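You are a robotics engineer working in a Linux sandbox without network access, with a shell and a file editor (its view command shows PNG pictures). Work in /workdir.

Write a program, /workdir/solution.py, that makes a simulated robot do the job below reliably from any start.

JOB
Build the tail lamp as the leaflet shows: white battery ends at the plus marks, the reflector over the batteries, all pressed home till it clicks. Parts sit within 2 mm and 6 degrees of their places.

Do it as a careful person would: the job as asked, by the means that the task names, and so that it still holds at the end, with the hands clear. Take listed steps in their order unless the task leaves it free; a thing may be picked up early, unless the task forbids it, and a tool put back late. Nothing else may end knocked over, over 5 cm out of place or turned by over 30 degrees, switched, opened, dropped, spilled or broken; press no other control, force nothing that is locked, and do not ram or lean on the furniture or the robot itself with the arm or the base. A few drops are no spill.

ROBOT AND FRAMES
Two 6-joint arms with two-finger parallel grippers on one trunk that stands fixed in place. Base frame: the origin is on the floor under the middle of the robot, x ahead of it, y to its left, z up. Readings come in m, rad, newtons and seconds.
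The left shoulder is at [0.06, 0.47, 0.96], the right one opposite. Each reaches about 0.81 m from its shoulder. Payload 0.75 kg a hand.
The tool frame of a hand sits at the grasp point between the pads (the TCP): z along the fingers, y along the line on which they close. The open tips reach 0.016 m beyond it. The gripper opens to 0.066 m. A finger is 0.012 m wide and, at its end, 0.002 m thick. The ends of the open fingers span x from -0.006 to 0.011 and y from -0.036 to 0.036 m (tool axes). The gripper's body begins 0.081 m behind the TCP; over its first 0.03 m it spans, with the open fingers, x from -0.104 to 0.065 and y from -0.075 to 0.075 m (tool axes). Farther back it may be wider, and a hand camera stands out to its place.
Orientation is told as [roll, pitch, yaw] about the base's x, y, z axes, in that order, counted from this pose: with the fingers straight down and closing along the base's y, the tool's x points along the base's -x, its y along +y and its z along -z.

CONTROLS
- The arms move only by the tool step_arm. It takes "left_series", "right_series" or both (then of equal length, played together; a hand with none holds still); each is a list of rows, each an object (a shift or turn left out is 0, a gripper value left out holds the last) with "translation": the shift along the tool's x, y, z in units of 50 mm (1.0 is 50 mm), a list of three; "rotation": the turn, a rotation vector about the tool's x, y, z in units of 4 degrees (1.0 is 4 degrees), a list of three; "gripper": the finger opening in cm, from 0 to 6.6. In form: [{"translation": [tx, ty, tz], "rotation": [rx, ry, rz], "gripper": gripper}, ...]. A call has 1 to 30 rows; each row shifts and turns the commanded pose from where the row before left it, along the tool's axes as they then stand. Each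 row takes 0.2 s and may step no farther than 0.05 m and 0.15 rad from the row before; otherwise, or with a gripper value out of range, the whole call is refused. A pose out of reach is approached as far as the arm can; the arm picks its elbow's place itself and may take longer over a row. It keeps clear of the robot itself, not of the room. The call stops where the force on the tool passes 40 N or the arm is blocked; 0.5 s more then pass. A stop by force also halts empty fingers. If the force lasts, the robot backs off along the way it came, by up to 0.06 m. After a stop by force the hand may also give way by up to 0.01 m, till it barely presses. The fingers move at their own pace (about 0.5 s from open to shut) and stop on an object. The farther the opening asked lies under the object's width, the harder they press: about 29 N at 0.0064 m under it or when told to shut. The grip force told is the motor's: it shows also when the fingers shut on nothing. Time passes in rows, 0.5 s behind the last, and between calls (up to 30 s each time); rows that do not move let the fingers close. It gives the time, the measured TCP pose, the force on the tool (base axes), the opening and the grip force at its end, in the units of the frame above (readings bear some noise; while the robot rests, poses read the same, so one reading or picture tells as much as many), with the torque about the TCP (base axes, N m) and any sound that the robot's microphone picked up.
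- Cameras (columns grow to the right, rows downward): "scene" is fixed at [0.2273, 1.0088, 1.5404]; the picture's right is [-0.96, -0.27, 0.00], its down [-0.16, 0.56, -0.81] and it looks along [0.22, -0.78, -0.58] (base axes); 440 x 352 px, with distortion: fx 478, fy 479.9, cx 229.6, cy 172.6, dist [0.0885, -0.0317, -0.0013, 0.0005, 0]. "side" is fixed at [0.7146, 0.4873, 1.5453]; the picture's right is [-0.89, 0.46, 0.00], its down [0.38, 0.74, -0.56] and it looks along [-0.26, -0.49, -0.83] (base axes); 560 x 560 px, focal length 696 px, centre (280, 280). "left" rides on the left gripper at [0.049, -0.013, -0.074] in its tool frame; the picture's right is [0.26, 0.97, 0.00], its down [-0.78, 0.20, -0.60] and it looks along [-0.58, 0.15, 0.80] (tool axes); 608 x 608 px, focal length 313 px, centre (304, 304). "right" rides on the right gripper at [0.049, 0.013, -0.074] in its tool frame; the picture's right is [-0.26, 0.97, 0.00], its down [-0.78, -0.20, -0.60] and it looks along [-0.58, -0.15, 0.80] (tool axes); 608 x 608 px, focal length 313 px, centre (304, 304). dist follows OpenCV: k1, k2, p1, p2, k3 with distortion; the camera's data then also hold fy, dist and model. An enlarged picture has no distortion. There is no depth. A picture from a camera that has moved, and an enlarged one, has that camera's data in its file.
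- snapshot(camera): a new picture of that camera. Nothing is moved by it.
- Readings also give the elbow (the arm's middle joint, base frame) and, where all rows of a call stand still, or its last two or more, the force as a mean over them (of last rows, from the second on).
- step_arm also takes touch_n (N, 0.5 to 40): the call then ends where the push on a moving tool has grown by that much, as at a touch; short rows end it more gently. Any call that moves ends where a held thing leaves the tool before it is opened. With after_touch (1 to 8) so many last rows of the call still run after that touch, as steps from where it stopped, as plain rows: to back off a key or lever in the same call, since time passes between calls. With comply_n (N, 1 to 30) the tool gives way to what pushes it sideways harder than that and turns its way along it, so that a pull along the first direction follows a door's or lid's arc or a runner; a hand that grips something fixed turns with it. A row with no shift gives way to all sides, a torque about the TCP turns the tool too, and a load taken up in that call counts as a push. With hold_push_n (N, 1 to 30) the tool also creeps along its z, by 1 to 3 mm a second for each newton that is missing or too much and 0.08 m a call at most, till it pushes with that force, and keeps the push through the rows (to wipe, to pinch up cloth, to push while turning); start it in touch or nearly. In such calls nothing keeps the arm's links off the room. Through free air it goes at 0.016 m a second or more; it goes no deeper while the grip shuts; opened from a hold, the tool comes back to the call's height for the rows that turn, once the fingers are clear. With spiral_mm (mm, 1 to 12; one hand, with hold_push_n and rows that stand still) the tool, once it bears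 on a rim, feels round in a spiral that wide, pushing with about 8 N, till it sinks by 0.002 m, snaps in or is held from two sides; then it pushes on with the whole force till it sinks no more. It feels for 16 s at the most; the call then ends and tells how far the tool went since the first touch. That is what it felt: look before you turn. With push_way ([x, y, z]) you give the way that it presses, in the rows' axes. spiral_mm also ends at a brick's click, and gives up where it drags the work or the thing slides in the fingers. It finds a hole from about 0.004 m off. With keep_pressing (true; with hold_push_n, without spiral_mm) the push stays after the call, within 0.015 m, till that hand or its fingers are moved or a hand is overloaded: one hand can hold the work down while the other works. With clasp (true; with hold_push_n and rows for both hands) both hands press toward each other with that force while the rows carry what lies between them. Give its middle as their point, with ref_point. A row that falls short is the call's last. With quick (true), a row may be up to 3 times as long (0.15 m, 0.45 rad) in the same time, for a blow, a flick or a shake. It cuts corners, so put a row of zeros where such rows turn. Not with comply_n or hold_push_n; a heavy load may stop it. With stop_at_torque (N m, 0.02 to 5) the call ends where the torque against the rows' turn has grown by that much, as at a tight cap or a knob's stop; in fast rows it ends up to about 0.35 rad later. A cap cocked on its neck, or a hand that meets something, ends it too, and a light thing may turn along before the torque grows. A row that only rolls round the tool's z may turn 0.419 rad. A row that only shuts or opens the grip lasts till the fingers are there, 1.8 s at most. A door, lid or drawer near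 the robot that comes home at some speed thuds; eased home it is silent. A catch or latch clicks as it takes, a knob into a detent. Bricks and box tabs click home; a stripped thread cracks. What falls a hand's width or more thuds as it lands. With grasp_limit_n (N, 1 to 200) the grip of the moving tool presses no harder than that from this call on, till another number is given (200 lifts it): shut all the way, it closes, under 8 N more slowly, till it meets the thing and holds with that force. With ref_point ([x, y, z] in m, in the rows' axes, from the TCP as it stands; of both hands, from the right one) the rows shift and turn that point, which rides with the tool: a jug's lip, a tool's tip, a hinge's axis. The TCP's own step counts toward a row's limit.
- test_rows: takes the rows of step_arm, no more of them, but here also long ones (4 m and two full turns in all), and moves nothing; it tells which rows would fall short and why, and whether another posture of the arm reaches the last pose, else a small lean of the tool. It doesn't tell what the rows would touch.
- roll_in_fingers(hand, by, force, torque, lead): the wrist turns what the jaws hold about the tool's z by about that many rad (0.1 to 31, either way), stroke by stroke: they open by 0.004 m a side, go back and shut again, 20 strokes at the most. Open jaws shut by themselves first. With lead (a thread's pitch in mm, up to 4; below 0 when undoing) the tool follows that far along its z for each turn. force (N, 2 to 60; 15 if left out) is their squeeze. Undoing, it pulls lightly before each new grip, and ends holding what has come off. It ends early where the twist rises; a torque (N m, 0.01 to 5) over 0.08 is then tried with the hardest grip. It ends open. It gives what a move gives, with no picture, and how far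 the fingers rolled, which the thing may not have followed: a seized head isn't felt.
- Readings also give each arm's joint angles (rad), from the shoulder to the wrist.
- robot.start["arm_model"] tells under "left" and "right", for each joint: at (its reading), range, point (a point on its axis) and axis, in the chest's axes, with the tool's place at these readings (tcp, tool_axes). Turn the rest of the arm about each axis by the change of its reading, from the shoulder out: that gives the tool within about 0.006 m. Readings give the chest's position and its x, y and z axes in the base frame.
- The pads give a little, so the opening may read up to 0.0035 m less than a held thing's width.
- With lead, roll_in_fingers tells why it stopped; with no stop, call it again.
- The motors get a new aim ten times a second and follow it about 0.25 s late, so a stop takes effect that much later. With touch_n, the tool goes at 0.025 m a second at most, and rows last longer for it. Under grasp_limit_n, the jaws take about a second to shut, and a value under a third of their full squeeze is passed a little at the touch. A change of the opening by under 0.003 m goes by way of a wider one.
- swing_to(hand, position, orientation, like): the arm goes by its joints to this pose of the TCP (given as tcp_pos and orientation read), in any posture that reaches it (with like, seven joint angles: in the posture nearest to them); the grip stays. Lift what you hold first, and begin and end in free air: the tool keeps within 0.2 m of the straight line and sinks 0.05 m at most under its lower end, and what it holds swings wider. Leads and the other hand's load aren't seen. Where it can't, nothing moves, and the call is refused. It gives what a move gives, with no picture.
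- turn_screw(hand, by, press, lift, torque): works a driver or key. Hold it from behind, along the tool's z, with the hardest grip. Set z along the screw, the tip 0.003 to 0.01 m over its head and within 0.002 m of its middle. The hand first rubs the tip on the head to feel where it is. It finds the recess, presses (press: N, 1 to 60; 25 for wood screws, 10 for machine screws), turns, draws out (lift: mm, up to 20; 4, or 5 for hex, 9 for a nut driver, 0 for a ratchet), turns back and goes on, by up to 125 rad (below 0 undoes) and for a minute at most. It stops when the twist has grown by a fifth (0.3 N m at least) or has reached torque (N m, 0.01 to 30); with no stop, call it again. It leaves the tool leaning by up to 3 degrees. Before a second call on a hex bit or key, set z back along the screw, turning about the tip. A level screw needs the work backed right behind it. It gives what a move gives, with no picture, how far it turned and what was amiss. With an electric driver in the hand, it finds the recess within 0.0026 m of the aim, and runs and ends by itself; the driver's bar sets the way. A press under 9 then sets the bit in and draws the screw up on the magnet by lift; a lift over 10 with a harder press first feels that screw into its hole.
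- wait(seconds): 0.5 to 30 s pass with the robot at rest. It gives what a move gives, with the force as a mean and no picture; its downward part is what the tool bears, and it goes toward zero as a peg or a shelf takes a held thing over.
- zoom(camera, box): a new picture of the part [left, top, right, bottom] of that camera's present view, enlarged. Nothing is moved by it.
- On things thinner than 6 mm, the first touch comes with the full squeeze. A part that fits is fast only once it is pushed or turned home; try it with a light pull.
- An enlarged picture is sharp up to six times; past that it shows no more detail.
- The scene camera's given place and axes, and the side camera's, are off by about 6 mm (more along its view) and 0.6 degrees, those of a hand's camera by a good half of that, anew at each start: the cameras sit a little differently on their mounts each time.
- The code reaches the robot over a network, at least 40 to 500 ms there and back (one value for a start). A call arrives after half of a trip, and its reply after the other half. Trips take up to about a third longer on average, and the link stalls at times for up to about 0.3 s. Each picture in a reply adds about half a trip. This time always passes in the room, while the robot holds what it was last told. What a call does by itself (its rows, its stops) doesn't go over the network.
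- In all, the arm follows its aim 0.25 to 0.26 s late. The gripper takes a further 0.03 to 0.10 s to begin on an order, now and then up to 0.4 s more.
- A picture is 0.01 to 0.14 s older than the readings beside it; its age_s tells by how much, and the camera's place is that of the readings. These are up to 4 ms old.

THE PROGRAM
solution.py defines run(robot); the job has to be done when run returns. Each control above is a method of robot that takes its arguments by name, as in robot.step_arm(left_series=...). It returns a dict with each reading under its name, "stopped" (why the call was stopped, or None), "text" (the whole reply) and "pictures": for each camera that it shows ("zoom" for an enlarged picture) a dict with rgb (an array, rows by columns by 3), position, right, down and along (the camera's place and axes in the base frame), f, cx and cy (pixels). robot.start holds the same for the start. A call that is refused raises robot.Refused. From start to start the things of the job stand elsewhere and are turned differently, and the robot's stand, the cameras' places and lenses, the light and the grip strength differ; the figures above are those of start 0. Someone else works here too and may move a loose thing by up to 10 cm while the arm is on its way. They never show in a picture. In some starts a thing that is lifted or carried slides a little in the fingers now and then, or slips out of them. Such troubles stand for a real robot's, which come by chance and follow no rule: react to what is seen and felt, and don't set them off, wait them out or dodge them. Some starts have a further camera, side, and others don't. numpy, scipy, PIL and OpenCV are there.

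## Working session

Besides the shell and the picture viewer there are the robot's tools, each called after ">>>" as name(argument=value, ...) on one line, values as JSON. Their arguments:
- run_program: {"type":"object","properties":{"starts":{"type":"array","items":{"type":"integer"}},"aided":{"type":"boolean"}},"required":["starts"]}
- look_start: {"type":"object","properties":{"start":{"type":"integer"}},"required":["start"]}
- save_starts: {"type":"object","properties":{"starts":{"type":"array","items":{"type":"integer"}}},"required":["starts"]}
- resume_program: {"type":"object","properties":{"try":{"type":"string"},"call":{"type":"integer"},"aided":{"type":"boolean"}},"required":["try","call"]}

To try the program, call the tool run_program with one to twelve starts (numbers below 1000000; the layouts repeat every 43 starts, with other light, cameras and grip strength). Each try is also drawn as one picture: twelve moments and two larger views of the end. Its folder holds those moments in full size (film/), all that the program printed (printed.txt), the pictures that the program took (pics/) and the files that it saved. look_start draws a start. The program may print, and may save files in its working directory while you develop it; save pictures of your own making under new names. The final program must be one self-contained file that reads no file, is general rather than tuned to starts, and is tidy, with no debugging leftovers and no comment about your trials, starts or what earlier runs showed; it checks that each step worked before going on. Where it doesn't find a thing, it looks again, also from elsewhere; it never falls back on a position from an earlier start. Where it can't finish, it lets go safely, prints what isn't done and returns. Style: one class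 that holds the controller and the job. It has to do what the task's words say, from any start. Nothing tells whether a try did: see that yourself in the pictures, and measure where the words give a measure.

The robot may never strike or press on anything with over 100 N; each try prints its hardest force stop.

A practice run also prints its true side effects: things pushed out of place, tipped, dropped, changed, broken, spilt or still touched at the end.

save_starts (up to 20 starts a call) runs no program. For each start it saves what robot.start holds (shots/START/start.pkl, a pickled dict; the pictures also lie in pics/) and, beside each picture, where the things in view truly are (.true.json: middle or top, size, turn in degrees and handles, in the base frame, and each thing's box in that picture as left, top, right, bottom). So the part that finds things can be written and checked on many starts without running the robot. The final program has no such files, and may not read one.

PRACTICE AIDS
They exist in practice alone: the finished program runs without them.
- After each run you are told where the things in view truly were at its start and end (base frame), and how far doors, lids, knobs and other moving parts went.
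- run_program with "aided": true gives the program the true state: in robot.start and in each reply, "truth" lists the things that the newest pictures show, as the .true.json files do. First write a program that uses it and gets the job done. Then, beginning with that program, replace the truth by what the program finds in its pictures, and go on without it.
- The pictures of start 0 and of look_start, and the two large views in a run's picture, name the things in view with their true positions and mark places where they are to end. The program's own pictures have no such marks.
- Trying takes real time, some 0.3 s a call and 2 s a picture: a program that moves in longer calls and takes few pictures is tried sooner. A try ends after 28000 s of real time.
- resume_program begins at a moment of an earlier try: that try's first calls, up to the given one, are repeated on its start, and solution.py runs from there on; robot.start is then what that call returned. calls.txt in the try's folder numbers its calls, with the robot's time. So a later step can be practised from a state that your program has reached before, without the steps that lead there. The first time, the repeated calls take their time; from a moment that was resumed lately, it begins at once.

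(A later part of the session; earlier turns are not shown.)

>>> run_program(starts=[0,3,5,9,69,74,44,45,47,50,51,53], aided=true)

```text
start 0: the program ran to its end; ended at 1857 s after 661 calls; force stops 0; side effects: none; picture: runs/029_start0/film.png
truly, at the start (base frame, m): lamp base middle [0.572, 0.085, 0.749], turned -177.0 degrees; mirror block middle [0.425, -0.162, 0.745], turned -157.0 degrees; white seal middle [0.457, 0.208, 0.759], turned -111.0 degrees; green battery middle [0.368, 0.009, 0.757], turned -114.0 degrees; green battery middle [0.409, -0.01, 0.757], turned 66.0 degrees; circuit board middle [0.391, 0.27, 0.763], turned -111.0 degrees; red lens middle [0.564, -0.057, 0.753], turned -6.0 degrees; red reflector middle [0.368, 0.211, 0.761], turned -111.0 degrees; ribbed board middle [0.423, 0.221, 0.749], turned -111.0 degrees; ribbed board middle [0.389, 0.0, 0.748], turned -114.0 degrees; dome nut middle [0.626, 0.383, 0.756], turned -90.0 degrees; dome nut middle [0.626, 0.447, 0.756], turned -90.0 degrees; pedal end plate middle [0.676, 0.415, 0.759], turned -90.0 degrees; amber reflector middle [0.73, 0.383, 0.78], turned 0.0 degrees; peg board middle [0.708, 0.415, 0.752], turned -90.0 degrees; dust cap middle [0.598, 0.57, 0.75], turned -90.0 degrees
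truly, at the end (base frame, m): lamp base middle [0.373, 0.099, 0.749], turned 178.0 degrees; mirror block middle [0.338, 0.1, 0.759], turned 180.0 degrees; white seal middle [0.457, 0.208, 0.759], turned -111.0 degrees; green battery middle [0.368, 0.009, 0.757], turned -114.0 degrees; green battery middle [0.409, -0.01, 0.757], turned 66.0 degrees; circuit board middle [0.344, 0.1, 0.757], turned 178.0 degrees; red lens middle [0.564, -0.057, 0.753], turned -6.0 degrees; red reflector middle [0.368, 0.211, 0.761], turned -111.0 degrees; ribbed board middle [0.423, 0.221, 0.749], turned -111.0 degrees; dome nut middle [0.626, 0.383, 0.756], turned -90.0 degrees; dome nut middle [0.626, 0.447, 0.756], turned -90.0 degrees; dust cap middle [0.598, 0.57, 0.75], turned -90.0 degrees
 troubles 6

start 3: the program ran to its end; ended at 1617 s after 628 calls; force stops 11, the hardest at 51 N; side effects: none; picture: runs/029_start3/film.png
truly, at the start (base frame, m): lamp base middle [0.514, -0.001, 0.749], turned -126.0 degrees; mirror block middle [0.264, -0.202, 0.745], turned -172.0 degrees; white seal middle [0.37, 0.046, 0.759], turned -110.0 degrees; green battery middle [0.355, -0.23, 0.757], turned -94.0 degrees; green battery middle [0.4, -0.233, 0.757], turned 86.0 degrees; circuit board middle [0.302, 0.107, 0.763], turned -110.0 degrees; red lens middle [0.494, -0.223, 0.753], turned -108.0 degrees; red reflector middle [0.281, 0.046, 0.761], turned -110.0 degrees; ribbed board middle [0.377, -0.231, 0.748], turned -94.0 degrees; ribbed board middle [0.336, 0.058, 0.749], turned -110.0 degrees; dome nut middle [0.526, 0.283, 0.756], turned -90.0 degrees; leaflet middle [0.723, -0.023, 0.873], turned -96.0 degrees; dome nut middle [0.526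, 0.347, 0.756], turned -90.0 degrees; pedal end plate middle [0.576, 0.315, 0.759], turned -90.0 degrees; amber reflector middle [0.63, 0.283, 0.78], turned 0.0 degrees
truly, at the end (base frame, m): lamp base middle [0.297, -0.053, 0.749], turned 158.0 degrees; mirror block middle [0.265, -0.04, 0.759], turned -21.0 degrees; white seal middle [0.37, 0.046, 0.759], turned -110.0 degrees; green battery middle [0.379, -0.216, 0.757], turned -94.0 degrees; green battery middle [0.422, -0.221, 0.757], turned 85.0 degrees; circuit board middle [0.27, -0.042, 0.757], turned 159.0 degrees; red lens middle [0.498, -0.222, 0.753], turned -106.0 degrees; red reflector middle [0.281, 0.046, 0.761], turned -110.0 degrees; ribbed board middle [0.4, -0.219, 0.748], turned -94.0 degrees; dust cap middle [0.498, 0.47, 0.75], turned -90.0 degrees; dome nut middle [0.526, 0.347, 0.756], turned -90.0 degrees; dome nut middle [0.526, 0.283, 0.756], turned -90.0 degrees; pedal end plate middle [0.576, 0.315, 0.759], turned -90.0 degrees; ribbed board middle [0.336, 0.058, 0.749], turned -110.0 degrees; amber reflector middle [0.63, 0.347, 0.78], turned 0.0 degrees; peg board middle [0.608, 0.315, 0.752], turned -90.0 degrees
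 troubles 5

start 5: the program ran to its end; ended at 1886 s after 545 calls; force stops 0; side effects: none; picture: runs/029_start5/film.png
truly, at the start (base frame, m): lamp base middle [0.593, 0.101, 0.749], turned 90.0 degrees; mirror block middle [0.488, 0.115, 0.745], turned 151.0 degrees; white seal middle [0.467, 0.224, 0.759], turned -86.0 degrees; green battery middle [0.431, -0.133, 0.757], turned -107.0 degrees; green battery middle [0.474, -0.147, 0.757], turned 73.0 degrees; circuit board middle [0.381, 0.253, 0.763], turned -86.0 degrees; red lens middle [0.592, -0.118, 0.753], turned -83.0 degrees; red reflector middle [0.385, 0.189, 0.761], turned -86.0 degrees; ribbed board middle [0.453, -0.14, 0.748], turned -107.0 degrees; ribbed board middle [0.431, 0.222, 0.749], turned -86.0 degrees; dome nut middle [0.626, 0.383, 0.756], turned -90.0 degrees; dome nut middle [0.626, 0.447, 0.756], turned -90.0 degrees; pedal end plate middle [0.676, 0.415, 0.759], turned -90.0 degrees; amber reflector middle [0.73, 0.383, 0.78], turned 0.0 degrees; leaflet middle [0.784, 0.123, 0.873], turned -93.0 degrees; peg board middle [0.708, 0.415, 0.752], turned -90.0 degrees
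truly, at the end (base frame, m): lamp base middle [0.382, -0.014, 0.749], turned 101.0 degrees; mirror block middle [0.428, 0.076, 0.751], turned -47.0 degrees; white seal middle [0.467, 0.224, 0.759], turned -86.0 degrees; green battery middle [0.431, -0.133, 0.757], turned -107.0 degrees; green battery middle [0.474, -0.147, 0.757], turned 73.0 degrees; circuit board middle [0.377, 0.015, 0.757], turned 100.0 degrees; red lens middle [0.592, -0.118, 0.753], turned -83.0 degrees; red reflector middle [0.385, 0.189, 0.761], turned -86.0 degrees; ribbed board middle [0.431, 0.222, 0.749], turned -86.0 degrees; ribbed board middle [0.453, -0.14, 0.748], turned -107.0 degrees; dome nut middle [0.626, 0.383, 0.756], turned -90.0 degrees; dome nut middle [0.626, 0.447, 0.756], turned -90.0 degrees
Giving up the mirror block could not be fitted
 troubles 6

start 9: the program ran to its end; ended at 1458 s after 574 calls; force stops 20, the hardest at 56 N; side effects: none; picture: runs/029_start9/film.png
truly, at the start (base frame, m): lamp base middle [0.529, 0.061, 0.749], turned 172.0 degrees; mirror block middle [0.296, 0.125, 0.745], turned -143.0 degrees; white seal middle [0.559, 0.233, 0.759], turned -90.0 degrees; green battery middle [0.319, -0.029, 0.757], turned -111.0 degrees; green battery middle [0.361, -0.045, 0.757], turned 69.0 degrees; circuit board middle [0.475, 0.267, 0.763], turned -90.0 degrees; red lens middle [0.521, -0.052, 0.753], turned 13.0 degrees; red reflector middle [0.475, 0.203, 0.761], turned -90.0 degrees; ribbed board middle [0.34, -0.037, 0.748], turned -111.0 degrees; ribbed board middle [0.523, 0.233, 0.749], turned -90.0 degrees; dome nut middle [0.576, 0.383, 0.756], turned -90.0 degrees; pedal end plate middle [0.626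, 0.415, 0.759], turned -90.0 degrees; amber reflector middle [0.68, 0.383, 0.78], turned 0.0 degrees; peg board middle [0.658, 0.415, 0.752], turned -90.0 degrees
truly, at the end (base frame, m): lamp base middle [0.366, 0.077, 0.749], turned 61.0 degrees; mirror block middle [0.303, 0.123, 0.745], turned -140.0 degrees; white seal middle [0.559, 0.233, 0.759], turned -90.0 degrees; green battery middle [0.319, -0.029, 0.757], turned -111.0 degrees; green battery middle [0.361, -0.045, 0.757], turned 69.0 degrees; circuit board middle [0.38, 0.102, 0.757], turned 60.0 degrees; red lens middle [0.521, -0.052, 0.753], turned 13.0 degrees; red reflector middle [0.475, 0.203, 0.761], turned -90.0 degrees; dome nut middle [0.576, 0.383, 0.756], turned -90.0 degrees; ribbed board middle [0.523, 0.233, 0.749], turned -90.0 degrees; dome nut middle [0.576, 0.447, 0.756], turned -90.0 degrees; dust cap middle [0.548, 0.57, 0.75], turned -90.0 degrees; pedal end plate middle [0.626, 0.415, 0.759], turned -90.0 degrees; ribbed board middle [0.34, -0.037, 0.748], turned -111.0 degrees
Giving up the mirror block could not be fitted
 troubles 10

start 69: the program ran to its end; ended at 887 s after 344 calls; force stops 0; side effects: none; picture: runs/029_start69/film.png
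truly, at the start (base frame, m): lamp base middle [0.565, 0.141, 0.749], turned 65.0 degrees; mirror block middle [0.47, 0.082, 0.745], turned 64.0 degrees; white seal middle [0.436, 0.202, 0.759], turned -85.0 degrees; green battery middle [0.324, -0.045, 0.757], turned -61.0 degrees; green battery middle [0.363, -0.022, 0.757], turned 119.0 degrees; circuit board middle [0.349, 0.229, 0.763], turned -85.0 degrees; red lens middle [0.49, -0.088, 0.753], turned -180.0 degrees; red reflector middle [0.354, 0.165, 0.761], turned -85.0 degrees; ribbed board middle [0.4, 0.199, 0.749], turned -85.0 degrees; ribbed board middle [0.344, -0.033, 0.748], turned -61.0 degrees; dome nut middle [0.576, 0.433, 0.756], turned -90.0 degrees; dome nut middle [0.576, 0.497, 0.756], turned -90.0 degrees; pedal end plate middle [0.626, 0.465, 0.759], turned -90.0 degrees; amber reflector middle [0.68, 0.433, 0.78], turned 0.0 degrees
truly, at the end (base frame, m): lamp base middle [0.42, 0.063, 0.749], turned -140.0 degrees; mirror block middle [0.393, 0.041, 0.759], turned -141.0 degrees; white seal middle [0.42, 0.062, 0.746], turned -140.0 degrees; green battery middle [0.429, 0.087, 0.755], turned -141.0 degrees; green battery middle [0.446, 0.067, 0.754], turned -141.0 degrees; circuit board middle [0.398, 0.044, 0.757], turned -140.0 degrees; red lens middle [0.42, 0.063, 0.761], turned -140.0 degrees; red reflector middle [0.44, 0.079, 0.775], turned -140.0 degrees; ribbed board middle [0.4, 0.199, 0.749], turned -85.0 degrees; dome nut middle [0.576, 0.433, 0.756], turned -90.0 degrees; dome nut middle [0.576, 0.497, 0.756], turned -90.0 degrees; dust cap middle [0.548, 0.62, 0.75], turned -90.0 degrees; ribbed board middle [0.343, -0.034, 0.748], turned -60.0 degrees; pedal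 end plate middle [0.626, 0.465, 0.759], turned -90.0 degrees
The lamp is built.
 troubles 0

start 74: the program ran to its end; ended at 948 s after 316 calls; force stops 0; side effects: none; picture: runs/029_start74/film.png
truly, at the start (base frame, m): lamp base middle [0.44, 0.07, 0.749], turned 18.0 degrees; mirror block middle [0.303, 0.236, 0.745], turned 93.0 degrees; white seal middle [0.509, 0.291, 0.759], turned -57.0 degrees; green battery middle [0.323, -0.041, 0.757], turned -111.0 degrees; green battery middle [0.366, -0.057, 0.757], turned 69.0 degrees; circuit board middle [0.42, 0.273, 0.763], turned -57.0 degrees; red lens middle [0.543, -0.07, 0.753], turned -132.0 degrees; red reflector middle [0.455, 0.22, 0.761], turned -57.0 degrees; ribbed board middle [0.479, 0.271, 0.749], turned -57.0 degrees; ribbed board middle [0.344, -0.049, 0.748], turned -111.0 degrees; dome nut middle [0.576, 0.433, 0.756], turned -90.0 degrees; dome nut middle [0.576, 0.497, 0.756], turned -90.0 degrees; pedal end plate middle [0.626, 0.465, 0.759], turned -90.0 degrees; amber reflector middle [0.68, 0.433, 0.78], turned 0.0 degrees
truly, at the end (base frame, m): lamp base middle [0.304, 0.066, 0.749], turned -97.0 degrees; mirror block middle [0.3, 0.032, 0.759], turned 83.0 degrees; white seal middle [0.304, 0.066, 0.746], turned -97.0 degrees; green battery middle [0.294, 0.091, 0.754], turned -98.0 degrees; green battery middle [0.32, 0.088, 0.755], turned -98.0 degrees; circuit board middle [0.301, 0.038, 0.757], turned -97.0 degrees; red lens middle [0.304, 0.066, 0.761], turned -97.0 degrees; red reflector middle [0.307, 0.092, 0.775], turned -97.0 degrees; ribbed board middle [0.478, 0.271, 0.749], turned -57.0 degrees; dome nut middle [0.576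, 0.433, 0.756], turned -90.0 degrees; dome nut middle [0.576, 0.497, 0.756], turned -90.0 degrees; ribbed board middle [0.348, -0.051, 0.748], turned -110.0 degrees; dust cap middle [0.548, 0.62, 0.75], turned -90.0 degrees; pedal end plate middle [0.626, 0.465, 0.759], turned -90.0 degrees
The lamp is built.
 troubles 0

start 44: the program ran to its end; ended at 983 s after 334 calls; force stops 0; side effects: none; picture: runs/029_start44/film.png
truly, at the start (base frame, m): lamp base middle [0.445, 0.005, 0.749], turned 179.0 degrees; mirror block middle [0.604, 0.024, 0.745], turned -86.0 degrees; white seal middle [0.529, 0.197, 0.759], turned -64.0 degrees; green battery middle [0.286, -0.055, 0.757], turned -91.0 degrees; green battery middle [0.331, -0.056, 0.757], turned 89.0 degrees; circuit board middle [0.439, 0.19, 0.763], turned -64.0 degrees; red lens middle [0.505, -0.169, 0.753], turned 45.0 degrees; red reflector middle [0.468, 0.133, 0.761], turned -64.0 degrees; ribbed board middle [0.497, 0.181, 0.749], turned -64.0 degrees; ribbed board middle [0.309, -0.055, 0.748], turned -91.0 degrees; dome nut middle [0.576, 0.333, 0.756], turned -90.0 degrees; dome nut middle [0.576, 0.397, 0.756], turned -90.0 degrees; pedal end plate middle [0.626, 0.365, 0.759], turned -90.0 degrees; amber reflector middle [0.68, 0.333, 0.78], turned 0.0 degrees; peg board middle [0.658, 0.365, 0.752], turned -90.0 degrees; amber reflector middle [0.68, 0.397, 0.78], turned 0.0 degrees
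truly, at the end (base frame, m): lamp base middle [0.306, 0.027, 0.749], turned 1.0 degrees; mirror block middle [0.341, 0.027, 0.759], turned 180.0 degrees; white seal middle [0.306, 0.027, 0.746], turned 1.0 degrees; green battery middle [0.283, 0.013, 0.754], turned 1.0 degrees; green battery middle [0.283, 0.039, 0.755], turned 1.0 degrees; circuit board middle [0.335, 0.027, 0.757], turned 1.0 degrees; red lens middle [0.306, 0.027, 0.761], turned 1.0 degrees; red reflector middle [0.28, 0.026, 0.775], turned 1.0 degrees; dust cap middle [0.548, 0.52, 0.75], turned -90.0 degrees; dome nut middle [0.576, 0.397, 0.756], turned -90.0 degrees; dome nut middle [0.576, 0.333, 0.756], turned -90.0 degrees; ribbed board middle [0.497, 0.181, 0.749], turned -64.0 degrees; ribbed board middle [0.31, -0.055, 0.748], turned -91.0 degrees; pedal end plate middle [0.626, 0.365, 0.759], turned -90.0 degrees
The lamp is built.
 troubles 0

start 45: the program ran to its end; ended at 772 s after 293 calls; force stops 0; side effects: none; picture: runs/029_start45/film.png
truly, at the start (base frame, m): lamp base middle [0.426, 0.121, 0.749], turned -5.0 degrees; mirror block middle [0.273, -0.094, 0.745], turned -164.0 degrees; white seal middle [0.536, 0.246, 0.759], turned -83.0 degrees; green battery middle [0.325, -0.007, 0.757], turned -80.0 degrees; green battery middle [0.369, 0.001, 0.757], turned 100.0 degrees; circuit board middle [0.448, 0.269, 0.763], turned -83.0 degrees; red lens middle [0.452, 0.004, 0.753], turned 81.0 degrees; red reflector middle [0.457, 0.206, 0.761], turned -83.0 degrees; ribbed board middle [0.347, -0.003, 0.748], turned -80.0 degrees; ribbed board middle [0.5, 0.242, 0.749], turned -83.0 degrees; dome nut middle [0.526, 0.433, 0.756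], turned -90.0 degrees; dome nut middle [0.526, 0.497, 0.756], turned -90.0 degrees; pedal end plate middle [0.576, 0.465, 0.759], turned -90.0 degrees; amber reflector middle [0.63, 0.433, 0.78], turned 0.0 degrees; amber reflector middle [0.63, 0.497, 0.78], turned 0.0 degrees; peg board middle [0.608, 0.465, 0.752], turned -90.0 degrees
truly, at the end (base frame, m): lamp base middle [0.43, 0.118, 0.749], turned -9.0 degrees; mirror block middle [0.465, 0.112, 0.759], turned 171.0 degrees; white seal middle [0.43, 0.118, 0.746], turned -9.0 degrees; green battery middle [0.409, 0.134, 0.754], turned -9.0 degrees; green battery middle [0.405, 0.108, 0.754], turned -9.0 degrees; circuit board middle [0.459, 0.113, 0.757], turned -9.0 degrees; red lens middle [0.43, 0.118, 0.761], turned -9.0 degrees; red reflector middle [0.404, 0.122, 0.775], turned -9.0 degrees; dome nut middle [0.526, 0.433, 0.756], turned -90.0 degrees; dome nut middle [0.526, 0.497, 0.756], turned -90.0 degrees; ribbed board middle [0.501, 0.242, 0.749], turned -83.0 degrees; pedal end plate middle [0.576, 0.465, 0.759], turned -90.0 degrees; dust cap middle [0.498, 0.62, 0.75], turned -90.0 degrees; amber reflector middle [0.63, 0.433, 0.78], turned 0.0 degrees; peg board middle [0.608, 0.465, 0.752], turned -90.0 degrees; amber reflector middle [0.63, 0.497, 0.78], turned 0.0 degrees
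The lamp is built.
 troubles 0

start 47: the program ran to its end; ended at 845 s after 314 calls; force stops 0; side effects: none; picture: runs/029_start47/film.png
truly, at the start (base frame, m): lamp base middle [0.404, 0.021, 0.749], turned 13.0 degrees; mirror block middle [0.306, -0.015, 0.745], turned -157.0 degrees; white seal middle [0.481, 0.189, 0.759], turned -81.0 degrees; green battery middle [0.363, -0.166, 0.757], turned -69.0 degrees; green battery middle [0.405, -0.15, 0.757], turned 111.0 degrees; circuit board middle [0.393, 0.209, 0.763], turned -81.0 degrees; red lens middle [0.557, -0.127, 0.753], turned 171.0 degrees; red reflector middle [0.403, 0.146, 0.761], turned -81.0 degrees; ribbed board middle [0.384, -0.158, 0.748], turned -69.0 degrees; ribbed board middle [0.446, 0.183, 0.749], turned -81.0 degrees; dome nut middle [0.576, 0.333, 0.756], turned -90.0 degrees; dome nut middle [0.576, 0.397, 0.756], turned -90.0 degrees
truly, at the end (base frame, m): lamp base middle [0.328, 0.079, 0.749], turned -99.0 degrees; mirror block middle [0.322, 0.044, 0.759], turned -99.0 degrees; white seal middle [0.328, 0.079, 0.746], turned -99.0 degrees; green battery middle [0.345, 0.099, 0.754], turned -99.0 degrees; green battery middle [0.319, 0.103, 0.755], turned -99.0 degrees; circuit board middle [0.323, 0.05, 0.757], turned -98.0 degrees; red lens middle [0.328, 0.079, 0.761], turned -99.0 degrees; red reflector middle [0.332, 0.104, 0.775], turned -99.0 degrees; ribbed board middle [0.381, -0.159, 0.748], turned -69.0 degrees; ribbed board middle [0.445, 0.183, 0.749], turned -81.0 degrees; dust cap middle [0.548, 0.52, 0.75], turned -90.0 degrees; dome nut middle [0.576, 0.397, 0.756], turned -90.0 degrees; dome nut middle [0.576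, 0.333, 0.756], turned -90.0 degrees; pedal end plate middle [0.626, 0.365, 0.759], turned -90.0 degrees
The lamp is built.
 troubles 0

start 50: the program ran to its end; ended at 1052 s after 381 calls; force stops 0; side effects: none; picture: runs/029_start50/film.png
truly, at the start (base frame, m): lamp base middle [0.502, 0.04, 0.749], turned -102.0 degrees; mirror block middle [0.299, 0.005, 0.745], turned 159.0 degrees; white seal middle [0.51, 0.207, 0.759], turned -94.0 degrees; green battery middle [0.285, -0.096, 0.757], turned -114.0 degrees; green battery middle [0.326, -0.114, 0.757], turned 66.0 degrees; circuit board middle [0.429, 0.247, 0.763], turned -94.0 degrees; red lens middle [0.478, -0.114, 0.753], turned -135.0 degrees; red reflector middle [0.424, 0.183, 0.761], turned -94.0 degrees; ribbed board middle [0.305, -0.105, 0.748], turned -114.0 degrees; ribbed board middle [0.474, 0.21, 0.749], turned -94.0 degrees; leaflet middle [0.691, 0.04, 0.873], turned -92.0 degrees
truly, at the end (base frame, m): lamp base middle [0.36, -0.014, 0.749], turned -104.0 degrees; mirror block middle [0.352, -0.048, 0.759], turned 76.0 degrees; white seal middle [0.36, -0.014, 0.746], turned -104.0 degrees; green battery middle [0.353, 0.012, 0.755], turned -104.0 degrees; green battery middle [0.379, 0.005, 0.754], turned -103.0 degrees; circuit board middle [0.353, -0.042, 0.757], turned -104.0 degrees; red lens middle [0.36, -0.014, 0.761], turned -104.0 degrees; red reflector middle [0.367, 0.011, 0.775], turned -104.0 degrees; dome nut middle [0.526, 0.383, 0.756], turned -90.0 degrees; dome nut middle [0.526, 0.447, 0.756], turned -90.0 degrees; ribbed board middle [0.474, 0.21, 0.749], turned -94.0 degrees; dust cap middle [0.498, 0.57, 0.75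], turned -90.0 degrees; ribbed board middle [0.307, -0.106, 0.748], turned -114.0 degrees; pedal end plate middle [0.576, 0.415, 0.759], turned -90.0 degrees; peg board middle [0.608, 0.415, 0.752], turned -90.0 degrees; amber reflector middle [0.63, 0.383, 0.78], turned 0.0 degrees
The lamp is built.
 troubles 2

start 51: the program ran to its end; ended at 993 s after 389 calls; force stops 0; side effects: none; picture: runs/029_start51/film.png
truly, at the start (base frame, m): lamp base middle [0.552, 0.091, 0.749], turned 75.0 degrees; mirror block middle [0.298, -0.123, 0.745], turned 84.0 degrees; white seal middle [0.392, 0.126, 0.759], turned -58.0 degrees; green battery middle [0.344, -0.041, 0.757], turned -92.0 degrees; green battery middle [0.389, -0.042, 0.757], turned 88.0 degrees; circuit board middle [0.302, 0.111, 0.763], turned -58.0 degrees; red lens middle [0.543, -0.059, 0.753], turned 40.0 degrees; red reflector middle [0.336, 0.056, 0.761], turned -58.0 degrees; ribbed board middle [0.361, 0.107, 0.749], turned -58.0 degrees; ribbed board middle [0.366, -0.041, 0.748], turned -92.0 degrees; dome nut middle [0.526, 0.433, 0.756], turned -90.0 degrees; leaflet middle [0.734, 0.126, 0.873], turned -92.0 degrees; pedal end plate middle [0.576, 0.465, 0.759], turned -90.0 degrees; peg board middle [0.608, 0.465, 0.752], turned -90.0 degrees
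truly, at the end (base frame, m): lamp base middle [0.455, 0.214, 0.749], turned 120.0 degrees; mirror block middle [0.437, 0.244, 0.759], turned -60.0 degrees; white seal middle [0.455, 0.214, 0.746], turned -60.0 degrees; green battery middle [0.455, 0.187, 0.755], turned 121.0 degrees; green battery middle [0.478, 0.2, 0.755], turned 119.0 degrees; circuit board middle [0.441, 0.239, 0.757], turned 120.0 degrees; red lens middle [0.455, 0.214, 0.761], turned 120.0 degrees; red reflector middle [0.468, 0.191, 0.775], turned -60.0 degrees; dome nut middle [0.526, 0.433, 0.756], turned -90.0 degrees; dome nut middle [0.526, 0.497, 0.756], turned -90.0 degrees; ribbed board middle [0.361, 0.107, 0.749], turned -58.0 degrees; pedal end plate middle [0.576, 0.465, 0.759], turned -90.0 degrees; dust cap middle [0.498, 0.62, 0.75], turned -90.0 degrees; amber reflector middle [0.63, 0.433, 0.78], turned 0.0 degrees; peg board middle [0.608, 0.465, 0.752], turned -90.0 degrees; amber reflector middle [0.63, 0.497, 0.78], turned 0.0 degrees
The lamp is built.
 troubles 2

start 53: the program ran to its end; ended at 947 s after 335 calls; force stops 0; side effects: none; picture: runs/029_start53/film.png
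truly, at the start (base frame, m): lamp base middle [0.464, 0.051, 0.749], turned -26.0 degrees; mirror block middle [0.285, 0.063, 0.745], turned 95.0 degrees; white seal middle [0.456, 0.206, 0.759], turned -88.0 degrees; green battery middle [0.364, -0.067, 0.757], turned -87.0 degrees; green battery middle [0.409, -0.065, 0.757], turned 93.0 degrees; circuit board middle [0.371, 0.238, 0.763], turned -88.0 degrees; red lens middle [0.523, -0.055, 0.753], turned -180.0 degrees; red reflector middle [0.373, 0.174, 0.761], turned -88.0 degrees; ribbed board middle [0.42, 0.205, 0.749], turned -88.0 degrees; ribbed board middle [0.386, -0.066, 0.748], turned -87.0 degrees; dome nut middle [0.526, 0.383, 0.756], turned -90.0 degrees; dome nut middle [0.526, 0.447, 0.756], turned -90.0 degrees; pedal end plate middle [0.576, 0.415, 0.759], turned -90.0 degrees; amber reflector middle [0.63, 0.383, 0.78], turned 0.0 degrees; peg board middle [0.608, 0.415, 0.752], turned -90.0 degrees; amber reflector middle [0.63, 0.447, 0.78], turned 0.0 degrees
truly, at the end (base frame, m): lamp base middle [0.383, 0.058, 0.749], turned -125.0 degrees; mirror block middle [0.364, 0.029, 0.759], turned 56.0 degrees; white seal middle [0.383, 0.057, 0.746], turned -125.0 degrees; green battery middle [0.386, 0.084, 0.754], turned -125.0 degrees; green battery middle [0.407, 0.069, 0.754], turned -124.0 degrees; circuit board middle [0.367, 0.034, 0.757], turned -124.0 degrees; red lens middle [0.383, 0.058, 0.761], turned -125.0 degrees; red reflector middle [0.398, 0.079, 0.775], turned -124.0 degrees; ribbed board middle [0.42, 0.205, 0.749], turned -88.0 degrees; dome nut middle [0.526, 0.383, 0.756], turned -90.0 degrees; dome nut middle [0.526, 0.447, 0.756], turned -90.0 degrees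; dust cap middle [0.498, 0.57, 0.75], turned -90.0 degrees; pedal end plate middle [0.576, 0.415, 0.759], turned -90.0 degrees; ribbed board middle [0.385, -0.066, 0.748], turned -87.0 degrees; peg board middle [0.608, 0.415, 0.752], turned -90.0 degrees; amber reflector middle [0.63, 0.383, 0.78], turned 0.0 degrees
The lamp is built.
 troubles 0
```

```bash
cd /workdir; for s in 0 3 5 9; do echo == $s; grep -E "MOVE|TURN|HARN|Trouble|SURVEY|FIT_IN|PULL|Giving|stopped [a-zA-M]" runs/029_start$s/log.txt | cut -c1-230; done
```

```text
== 0
  44 SURVEY base(580 86 736.9 -177°) battery(374 8 754.0 -113°) battery(416 -10 754.6 66°) circuit board(395 270 753.8 -110°) mirror block(433 -162 737.4 24°) seal(461 209 754.6 70°) lens(572 -56 735.5 -6°) reflector(371 205 755.0
  44 HARNESS cost 1.5154296453983664 0.0
  63 HARNESS dropped circuit board (363 432 769.7 180°)
 104 SURVEY overturned circuit board(428 419 748.1 -8°) table 737.7 clock 335.1
 104 TURN overturned circuit board ('left', 'x0 yaw180 lean-0 heel0 w38', False, '(428 419 748.1 -8°)', '(438 87 737.7 -45°)')
 129 TURN overturned circuit board ('left', 'x-1 yaw180 lean36 heel0 w38', True, '(440 86 734.4 -44°)', '(387 432 756.3 0°)')
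 197 SURVEY circuit board(415 431 738.4 -6°) table 738.1 clock 619.1
 197 MOVE base left x30 yaw0 lean24 heel0 w58 from (579 94 738.6 -176°) to (378 102 738.1 180°) clock 619.1
 216 MOVE circuit board left x0 yaw-90 lean-0 heel0 w38 from (414 431 740.1 -6°) to None clock 673.0
 251  FIT_IN None seated True clock 771.6
 251 HARNESS cost 1.7757756407141105 0.0
 277 HARNESS cost 0.9497627184777329 0.0
 299 HARNESS dropped mirror block (393 432 764.1 0°)
 330 SURVEY standing mirror block(395 218 737.5 160°) table 738.7 clock 961.0
 330 TURN standing mirror block ('left', 'x-1 yaw0 lean-36 heel0 w37', True, '(395 218 737.5 160°)', '(400 424 743.7 45°)')
 333 TURN standing mirror block ('left', 'x0 yaw180 lean16 heel0 w37', False, '(390 220 737.1 -20°)', '(483 42 738.7 -45°)')
Trouble: the mirror block is not where it was.
 371 SURVEY standing mirror block(349 217 739.6 -20°) table 738.7 clock 1063.7
 371 TURN standing mirror block ('left', 'x0 yaw0 lean-0 heel0 w37', False, '(349 217 739.6 -20°)', '(483 387 738.7 135°)')
Trouble: the mirror block can't be made out from close by.
 382 TURN standing mirror block ('left', 'x-1 yaw180 lean36 heel0 w37', True, '(341 217 738.6 -20°)', '(367 432 743.7 0°)')
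Trouble: the mirror block is not where it was.
 424 SURVEY standing mirror block(349 217 739.6 -20°) table 738.7 clock 1216.6
 424 TURN standing mirror block ('left', 'x0 yaw180 lean-0 heel0 w37', False, '(349 217 739.6 -20°)', '(453 417 738.7 135°)')
 427 TURN standing mirror block ('left', 'x-1 yaw180 lean45 heel0 w37', True, '(343 215 745.8 160°)', '(412 432 743.7 0°)')
Trouble: the mirror block is not where it was.
 467 SURVEY standing mirror block(403 424 739.6 -171°) table 738.8 clock 1344.4
 467 TURN standing mirror block ('left', 'x-1 yaw0 lean-36 heel0 w37', True, '(403 424 739.6 -171°)', '(400 424 743.8 45°)')
Trouble: the fingers didn't get round the mirror block.
 480 TURN standing mirror block ('left', 'x0 yaw0 lean16 heel0 w37', False, '(392 420 735.4 -171°)', '(348 -78 738.8 135°)')
 501 TURN standing mirror block ('right', 'x-1 yaw180 lean45 heel0 w37', True, '(349 -79 737.8 135°)', '(506 50 743.7 -135°)')
Trouble: the mirror block can't be made out from close by.
 511 TURN standing mirror block ('right', 'x0 yaw180 lean-0 heel0 w37', False, '(349 -79 737.4 135°)', '(453 -78 738.4 45°)')
 513 TURN standing mirror block ('right', 'x0 yaw180 lean-0 heel0 w37', False, '(353 -80 738.7 -44°)', '(453 -78 738.4 45°)')
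 546 TURN standing mirror block ('right', 'x-1 yaw180 lean36 heel0 w37', True, '(456 -78 738.5 45°)', '(400 -160 743.5 -45°)')
 606 SURVEY mirror block(405 -165 740.4 136°) table 738.6 clock 1703.8
 606 MOVE mirror block right x0 yaw90 lean-0 heel0 w22 from (405 -165 740.4 136°) to (348 -66 738.6 135°) clock 1703.8
 627 MOVE mirror block left x0 yaw0 lean16 heel0 w37 from (349 -67 738.5 135°) to None clock 1762.3
 660  FIT_IN None seated True clock 1848.9
== 3
  39 SURVEY base(514 10 741.4 -125°) battery(356 -222 759.5 -93°) battery(401 -224 758.9 88°) circuit board(300 113 759.0 -109°) mirror block(267 -196 742.2 9°) seal(365 54 760.6 71°) lens(495 -213 741.1 -107°) reflector(279 52 75
  39 HARNESS cost 1.8260263212084324 0.0
  59 HARNESS dropped circuit board (286 263 774.7 135°)
  97 SURVEY overturned circuit board(332 234 740.4 -55°) table 741.6 clock 291.8
  97 TURN overturned circuit board ('left', 'x-1 yaw180 lean36 heel0 w38', True, '(332 234 740.4 -55°)', '(296 268 760.1 -45°)')
 101 TURN overturned circuit board ('left', 'x-1 yaw0 lean-36 heel0 w38', True, '(327 239 736.5 132°)', '(286 195 760.0 -90°)')
 104 TURN overturned circuit board ('left', 'x0 yaw0 lean16 heel0 w38', False, '(333 233 739.9 -48°)', '(421 248 741.5 180°)')
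Trouble: a pose is out of the left arm's reach.
 110 TURN overturned circuit board ('left', 'x-1 yaw0 lean-36 heel0 w38', True, '(334 230 741.2 -49°)', '(286 195 760.5 -90°)')
      [call 119 heard None stopped stopped in row 9 (left hand): the force on the tool passed its limit at 48 N (the readings are from after the stop); the commanded pose is now the measured one ]
 170 SURVEY circuit board(287 174 741.5 -90°) table 742.8 clock 529.1
 170 MOVE base right x15 yaw0 lean24 heel0 w58 from (514 10 742.5 -125°) to (301 -52 742.8 160°) clock 529.1
 196 MOVE circuit board left x0 yaw180 lean-0 heel0 w38 from (287 171 740.2 -90°) to None clock 598.6
 236  FIT_IN None seated True clock 711.1
 236 HARNESS cost 1.6740458235451947 22.069658810637982
Trouble: the mirror block can't be made out from close by.
 246 HARNESS cost 3.3757775344226033 22.069658810637982
      [call 258 heard None stopped stopped in row 20 (right hand): the force on the tool passed its limit at 51 N (the readings are from after the stop); the commanded pose is now the measured one ]
      [call 260 heard None stopped stopped in row 8 (right hand): the force on the tool passed its limit at 50 N (the readings are from after the stop); the commanded pose is now the measured one ]
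Trouble: the right arm was halted on its way.
 276 HARNESS cost 4.751922038990041 15.088582655567162
 292 HARNESS dropped mirror block (286 -262 764.8 135°)
 337 SURVEY overturned mirror block(299 -274 739.0 135°) table 740.2 clock 935.2
 337 TURN overturned mirror block ('right', 'x-1 yaw180 lean45 heel0 w37', True, '(299 -274 739.0 135°)', '(282 -224 751.2 45°)')
Trouble: the mirror block is not where it was.
 390 SURVEY overturned mirror block(290 -206 738.2 -36°) table 740.0 clock 1055.0
 390 TURN overturned mirror block ('right', 'x-1 yaw180 lean36 heel0 w37', True, '(290 -206 738.2 144°)', '(252 -269 751.0 45°)')
      [call 413 heard None stopped stopped in row 8 (right hand): the force on the tool passed its limit at 40 N (the readings are from after the stop); the commanded pose is now the measured one ]
      [call 414 heard None stopped stopped in row 9 (right hand): the force on the tool passed its limit at 40 N (the readings are from after the stop); the commanded pose is now the measured one ]
      [call 415 heard None stopped stopped in row 10 (right hand): the force on the tool passed its limit at 40 N (the readings are from after the stop); the commanded pose is now the measured one ]
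 458 SURVEY standing mirror block(261 -271 740.1 45°) table 740.0 clock 1208.1
 458 TURN standing mirror block ('right', 'x0 yaw180 lean-0 heel0 w37', False, '(261 -271 740.1 45°)', '(451 -85 740.0 45°)')
 460 TURN standing mirror block ('right', 'x-1 yaw0 lean-36 heel0 w37', True, '(264 -264 735.0 -134°)', '(290 -265 745.0 0°)')
Trouble: the fingers didn't close on the mirror block.
 475 TURN standing mirror block ('right', 'x0 yaw0 lean-0 heel0 w37', False, '(265 -264 743.6 -135°)', '(451 -70 740.0 -45°)')
 477 TURN standing mirror block ('right', 'x0 yaw180 lean-0 heel0 w37', False, '(262 -269 739.9 45°)', '(451 -85 740.0 45°)')
 509 TURN standing mirror block ('right', 'x-1 yaw180 lean36 heel0 w37', True, '(453 -86 739.5 44°)', '(248 -273 745.0 45°)')
      [call 524 heard None stopped stopped in row 6 (right hand): the force on the tool passed its limit at 44 N (the readings are from after the stop); the commanded pose is now the measured one ]
      [call 527 heard None stopped stopped in row 4 (right hand): the force on the tool passed its limit at 46 N (the readings are from after the stop); the commanded pose is now the measured one ]
      [call 528 heard None stopped stopped in row 9 (right hand): the force on the tool passed its limit at 40 N (the readings are from after the stop); the commanded pose is now the measured one ]
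      [call 529 heard None stopped stopped in row 10 (right hand): the force on the tool passed its limit at 40 N (the readings are from after the stop); the commanded pose is now the measured one ]
      [call 530 heard None stopped stopped in row 10 (right hand): the force on the tool passed its limit at 40 N (the readings are from after the stop); the commanded pose is now the measured one ]
 576 SURVEY mirror block(255 -262 739.1 42°) table 740.0 clock 1477.9
 576 MOVE mirror block right x0 yaw180 lean-0 heel0 w37 from (255 -262 739.1 42°) to None clock 1477.9
 627  FIT_IN None seated True clock 1608.0
== 5
  50 SURVEY base(602 98 736.3 91°) battery(484 -150 753.8 73°) battery(441 -137 754.4 -107°) circuit board(390 250 753.7 -86°) mirror block(496 112 735.9 152°) seal(475 221 754.8 94°) lens(602 -121 735.4 -83°) reflector(395 185 75
  50 HARNESS cost 1.8616565513044008 0.0
  69 HARNESS dropped circuit board (373 409 769.3 180°)
 117 SURVEY overturned circuit board(418 401 737.5 -3°) table 736.6 clock 388.0
 117 TURN overturned circuit board ('left', 'x0 yaw180 lean-0 heel0 w38', False, '(418 401 737.5 -3°)', '(448 79 736.6 -45°)')
Trouble: the fingers didn't get round the circuit board.
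 129 TURN overturned circuit board ('left', 'x-1 yaw0 lean-36 heel0 w38', True, '(420 409 735.0 -3°)', '(399 384 755.0 -45°)')
 202 SURVEY circuit board(411 372 736.8 -48°) table 736.9 clock 689.2
 202 MOVE base left x53 yaw90 lean24 heel0 w2 from (601 101 737.0 91°) to (403 34 736.9 60°) clock 689.2
Trouble: the base can't be made out from close by.
 210 MOVE base left x53 yaw90 lean32 heel0 w2 from (603 99 736.0 91°) to (403 34 736.1 40°) clock 756.3
Trouble: the base is not where it was.
 245 SURVEY base(600 43 736.1 91°) table 736.1 clock 947.5
 245 MOVE base left x53 yaw90 lean40 heel0 w2 from (600 43 736.1 91°) to (388 -11 736.1 100°) clock 947.5
 268 MOVE circuit board left x0 yaw180 lean-0 heel0 w38 from (411 373 735.8 -48°) to None clock 1038.8
 304  FIT_IN None seated True clock 1158.8
 304 HARNESS cost 1.8376552958343138 0.0
 326 HARNESS cost 0.8926688803368032 0.0
 343 HARNESS dropped mirror block (403 409 761.6 0°)
 379 SURVEY standing mirror block(393 213 736.7 -86°) table 736.7 clock 1350.0
 379 TURN standing mirror block ('left', 'x-1 yaw180 lean36 heel0 w37', True, '(393 213 736.7 -86°)', '(362 409 741.7 0°)')
Trouble: the mirror block is not where it was.
 421 SURVEY standing mirror block(406 385 737.9 -178°) table 736.7 clock 1487.6
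 421 TURN standing mirror block ('left', 'x-1 yaw0 lean-36 heel0 w37', True, '(406 385 737.9 -178°)', '(396 402 741.7 -45°)')
 424 TURN standing mirror block ('left', 'x0 yaw180 lean-0 heel0 w37', False, '(402 386 737.0 2°)', '(433 379 736.7 135°)')
 426 TURN standing mirror block ('left', 'x-1 yaw0 lean-36 heel0 w37', True, '(412 388 732.0 -178°)', '(396 402 741.7 -45°)')
 428 TURN standing mirror block ('left', 'x0 yaw180 lean-0 heel0 w37', False, '(405 385 737.0 2°)', '(433 379 736.7 135°)')
 430 TURN standing mirror block ('left', 'x-1 yaw0 lean-36 heel0 w37', True, '(406 386 736.3 -178°)', '(396 402 741.7 -45°)')
 432 TURN standing mirror block ('left', 'x0 yaw180 lean-0 heel0 w37', False, '(401 386 736.9 2°)', '(433 379 736.7 135°)')
 434 TURN standing mirror block ('left', 'x-1 yaw0 lean-36 heel0 w37', True, '(412 387 731.9 -178°)', '(396 402 741.7 -45°)')
 436 TURN standing mirror block ('left', 'x0 yaw180 lean-0 heel0 w37', False, '(405 385 737.0 2°)', '(433 379 736.7 135°)')
 438 TURN standing mirror block ('left', 'x-1 yaw0 lean-36 heel0 w37', True, '(407 386 736.4 -178°)', '(396 402 741.7 -45°)')
 440 TURN standing mirror block ('left', 'x0 yaw180 lean-0 heel0 w37', False, '(401 386 736.7 2°)', '(433 379 736.7 135°)')
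 474 TURN standing mirror block ('left', 'x-1 yaw180 lean45 heel0 w37', True, '(438 378 735.8 135°)', '(407 409 741.7 0°)')
Trouble: the mirror block can't be made out from close by.
 481 TURN standing mirror block ('left', 'x0 yaw0 lean-0 heel0 w37', False, '(435 379 736.5 135°)', '(463 79 737.4 45°)')
 502 TURN standing mirror block ('right', 'x-1 yaw180 lean45 heel0 w37', True, '(464 78 735.8 45°)', '(516 27 742.2 -135°)')
Trouble: the mirror block can't be made out from close by.
 513 TURN standing mirror block ('left', 'x0 yaw180 lean-0 heel0 w37', False, '(463 77 737.1 45°)', '(433 79 737.4 45°)')
 539 TURN standing mirror block ('right', 'x-1 yaw0 lean-36 heel0 w37', True, '(435 78 736.2 44°)', '(381 -154 742.5 135°)')
Giving up the mirror block could not be fitted
== 9
  51 SURVEY base(533 47 738.6 171°) battery(363 -56 756.2 69°) battery(321 -39 756.3 -111°) circuit board(481 255 756.0 -91°) mirror block(300 115 738.5 36°) seal(564 219 757.3 89°) lens(523 -66 738.3 12°) reflector(479 190 756.7 
  51 HARNESS cost 1.5644625360985716 0.0
  72 HARNESS dropped circuit board (370 404 771.7 180°)
 122 SURVEY overturned circuit board(427 446 736.6 3°) table 738.2 clock 349.4
 122 TURN overturned circuit board ('left', 'x-1 yaw0 lean-36 heel0 w38', True, '(427 446 736.6 3°)', '(378 329 756.7 0°)')
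 200 SURVEY circuit board(407 327 737.2 0°) table 736.6 clock 597.0
 200 MOVE base left x30 yaw0 lean16 heel0 w58 from (535 54 736.5 171°) to (370 74 736.6 60°) clock 597.0
 223 MOVE circuit board left x0 yaw90 lean-0 heel0 w38 from (406 328 738.6 0°) to None clock 665.3
 252  FIT_IN None seated True clock 748.0
 252 HARNESS cost 1.4353287522777423 35.150770018490185
      [call 265 heard None stopped stopped in row 10 (left hand): the force on the tool passed its limit at 49 N (the readings are from after the stop); the commanded pose is now the measured one ]
      [call 267 heard None stopped stopped in row 7 (left hand): the force on the tool passed its limit at 40 N (the readings are from after the stop); the commanded pose is now the measured one ]
Trouble: the left arm was halted on its way.
 281 HARNESS cost 2.3785500531130515 47.659569944119085
      [call 293 heard None stopped stopped in row 14 (left hand): the force on the tool passed its limit at 53 N (the readings are from after the stop); the commanded pose is now the measured one ]
      [call 295 heard None stopped stopped in row 7 (left hand): the force on the tool passed its limit at 40 N (the readings are from after the stop); the commanded pose is now the measured one ]
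Trouble: the left arm was halted on its way.
 311 HARNESS cost 4.186522687164333 22.069658810637982
      [call 322 heard None stopped stopped in row 12 (left hand): the force on the tool passed its limit at 40 N (the readings are from after the stop); the commanded pose is now the measured one ]
      [call 324 heard None stopped stopped in row 9 (left hand): the force on the tool passed its limit at 40 N (the readings are from after the stop); the commanded pose is now the measured one ]
Trouble: the left arm was halted on its way.
 339 HARNESS cost 5.5397478130299795 35.150770018490185
      [call 350 heard None stopped stopped in row 8 (left hand): the force on the tool passed its limit at 40 N (the readings are from after the stop); the commanded pose is now the measured one ]
      [call 352 heard None stopped stopped in row 8 (left hand): the force on the tool passed its limit at 46 N (the readings are from after the stop); the commanded pose is now the measured one ]
Trouble: the left arm was halted on its way.
 367 HARNESS cost 6.482723824567733 47.659569944119085
      [call 378 heard None stopped stopped in row 12 (left hand): the force on the tool passed its limit at 48 N (the readings are from after the stop); the commanded pose is now the measured one ]
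      [call 380 heard None stopped stopped in row 8 (left hand): the force on the tool passed its limit at 56 N (the readings are from after the stop); the commanded pose is now the measured one ]
Trouble: the left arm was halted on its way.
 399 HARNESS cost 8.323163211344355 15.088582655567162
      [call 413 heard None stopped stopped in row 26 (left hand): the force on the tool passed its limit at 54 N (the readings are from after the stop); the commanded pose is now the measured one ]
      [call 415 heard None stopped stopped in row 8 (left hand): the force on the tool passed its limit at 40 N (the readings are from after the stop); the commanded pose is now the measured one ]
Trouble: the left arm was halted on its way.
 434 HARNESS cost 9.56413484188208 22.069658810637982
      [call 460 heard None stopped stopped in row 10 (left hand): the force on the tool passed its limit at 40 N (the readings are from after the stop); the commanded pose is now the measured one ]
      [call 462 heard None stopped stopped in row 9 (left hand): the force on the tool passed its limit at 44 N (the readings are from after the stop); the commanded pose is now the measured one ]
Trouble: the left arm was halted on its way.
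 481 HARNESS cost 10.847758037854867 35.150770018490185
      [call 492 heard None stopped stopped in row 10 (left hand): the force on the tool passed its limit at 48 N (the readings are from after the stop); the commanded pose is now the measured one ]
      [call 494 heard None stopped stopped in row 7 (left hand): the force on the tool passed its limit at 40 N (the readings are from after the stop); the commanded pose is now the measured one ]
Trouble: the left arm was halted on its way.
 510 HARNESS cost 12.24455394269729 35.150770018490185
      [call 526 heard None stopped stopped in row 9 (right hand): the force on the tool passed its limit at 40 N (the readings are from after the stop); the commanded pose is now the measured one ]
      [call 528 heard None stopped stopped in row 9 (right hand): the force on the tool passed its limit at 42 N (the readings are from after the stop); the commanded pose is now the measured one ]
Trouble: the right arm was halted on its way.
 544 HARNESS cost 12.919661626563283 47.659569944119085
      [call 555 heard None stopped stopped in row 14 (right hand): the force on the tool passed its limit at 40 N (the readings are from after the stop); the commanded pose is now the measured one ]
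      [call 557 heard None stopped stopped in row 8 (right hand): the force on the tool passed its limit at 49 N (the readings are from after the stop); the commanded pose is now the measured one ]
Trouble: the right arm was halted on its way.
Giving up the mirror block could not be fitted
```

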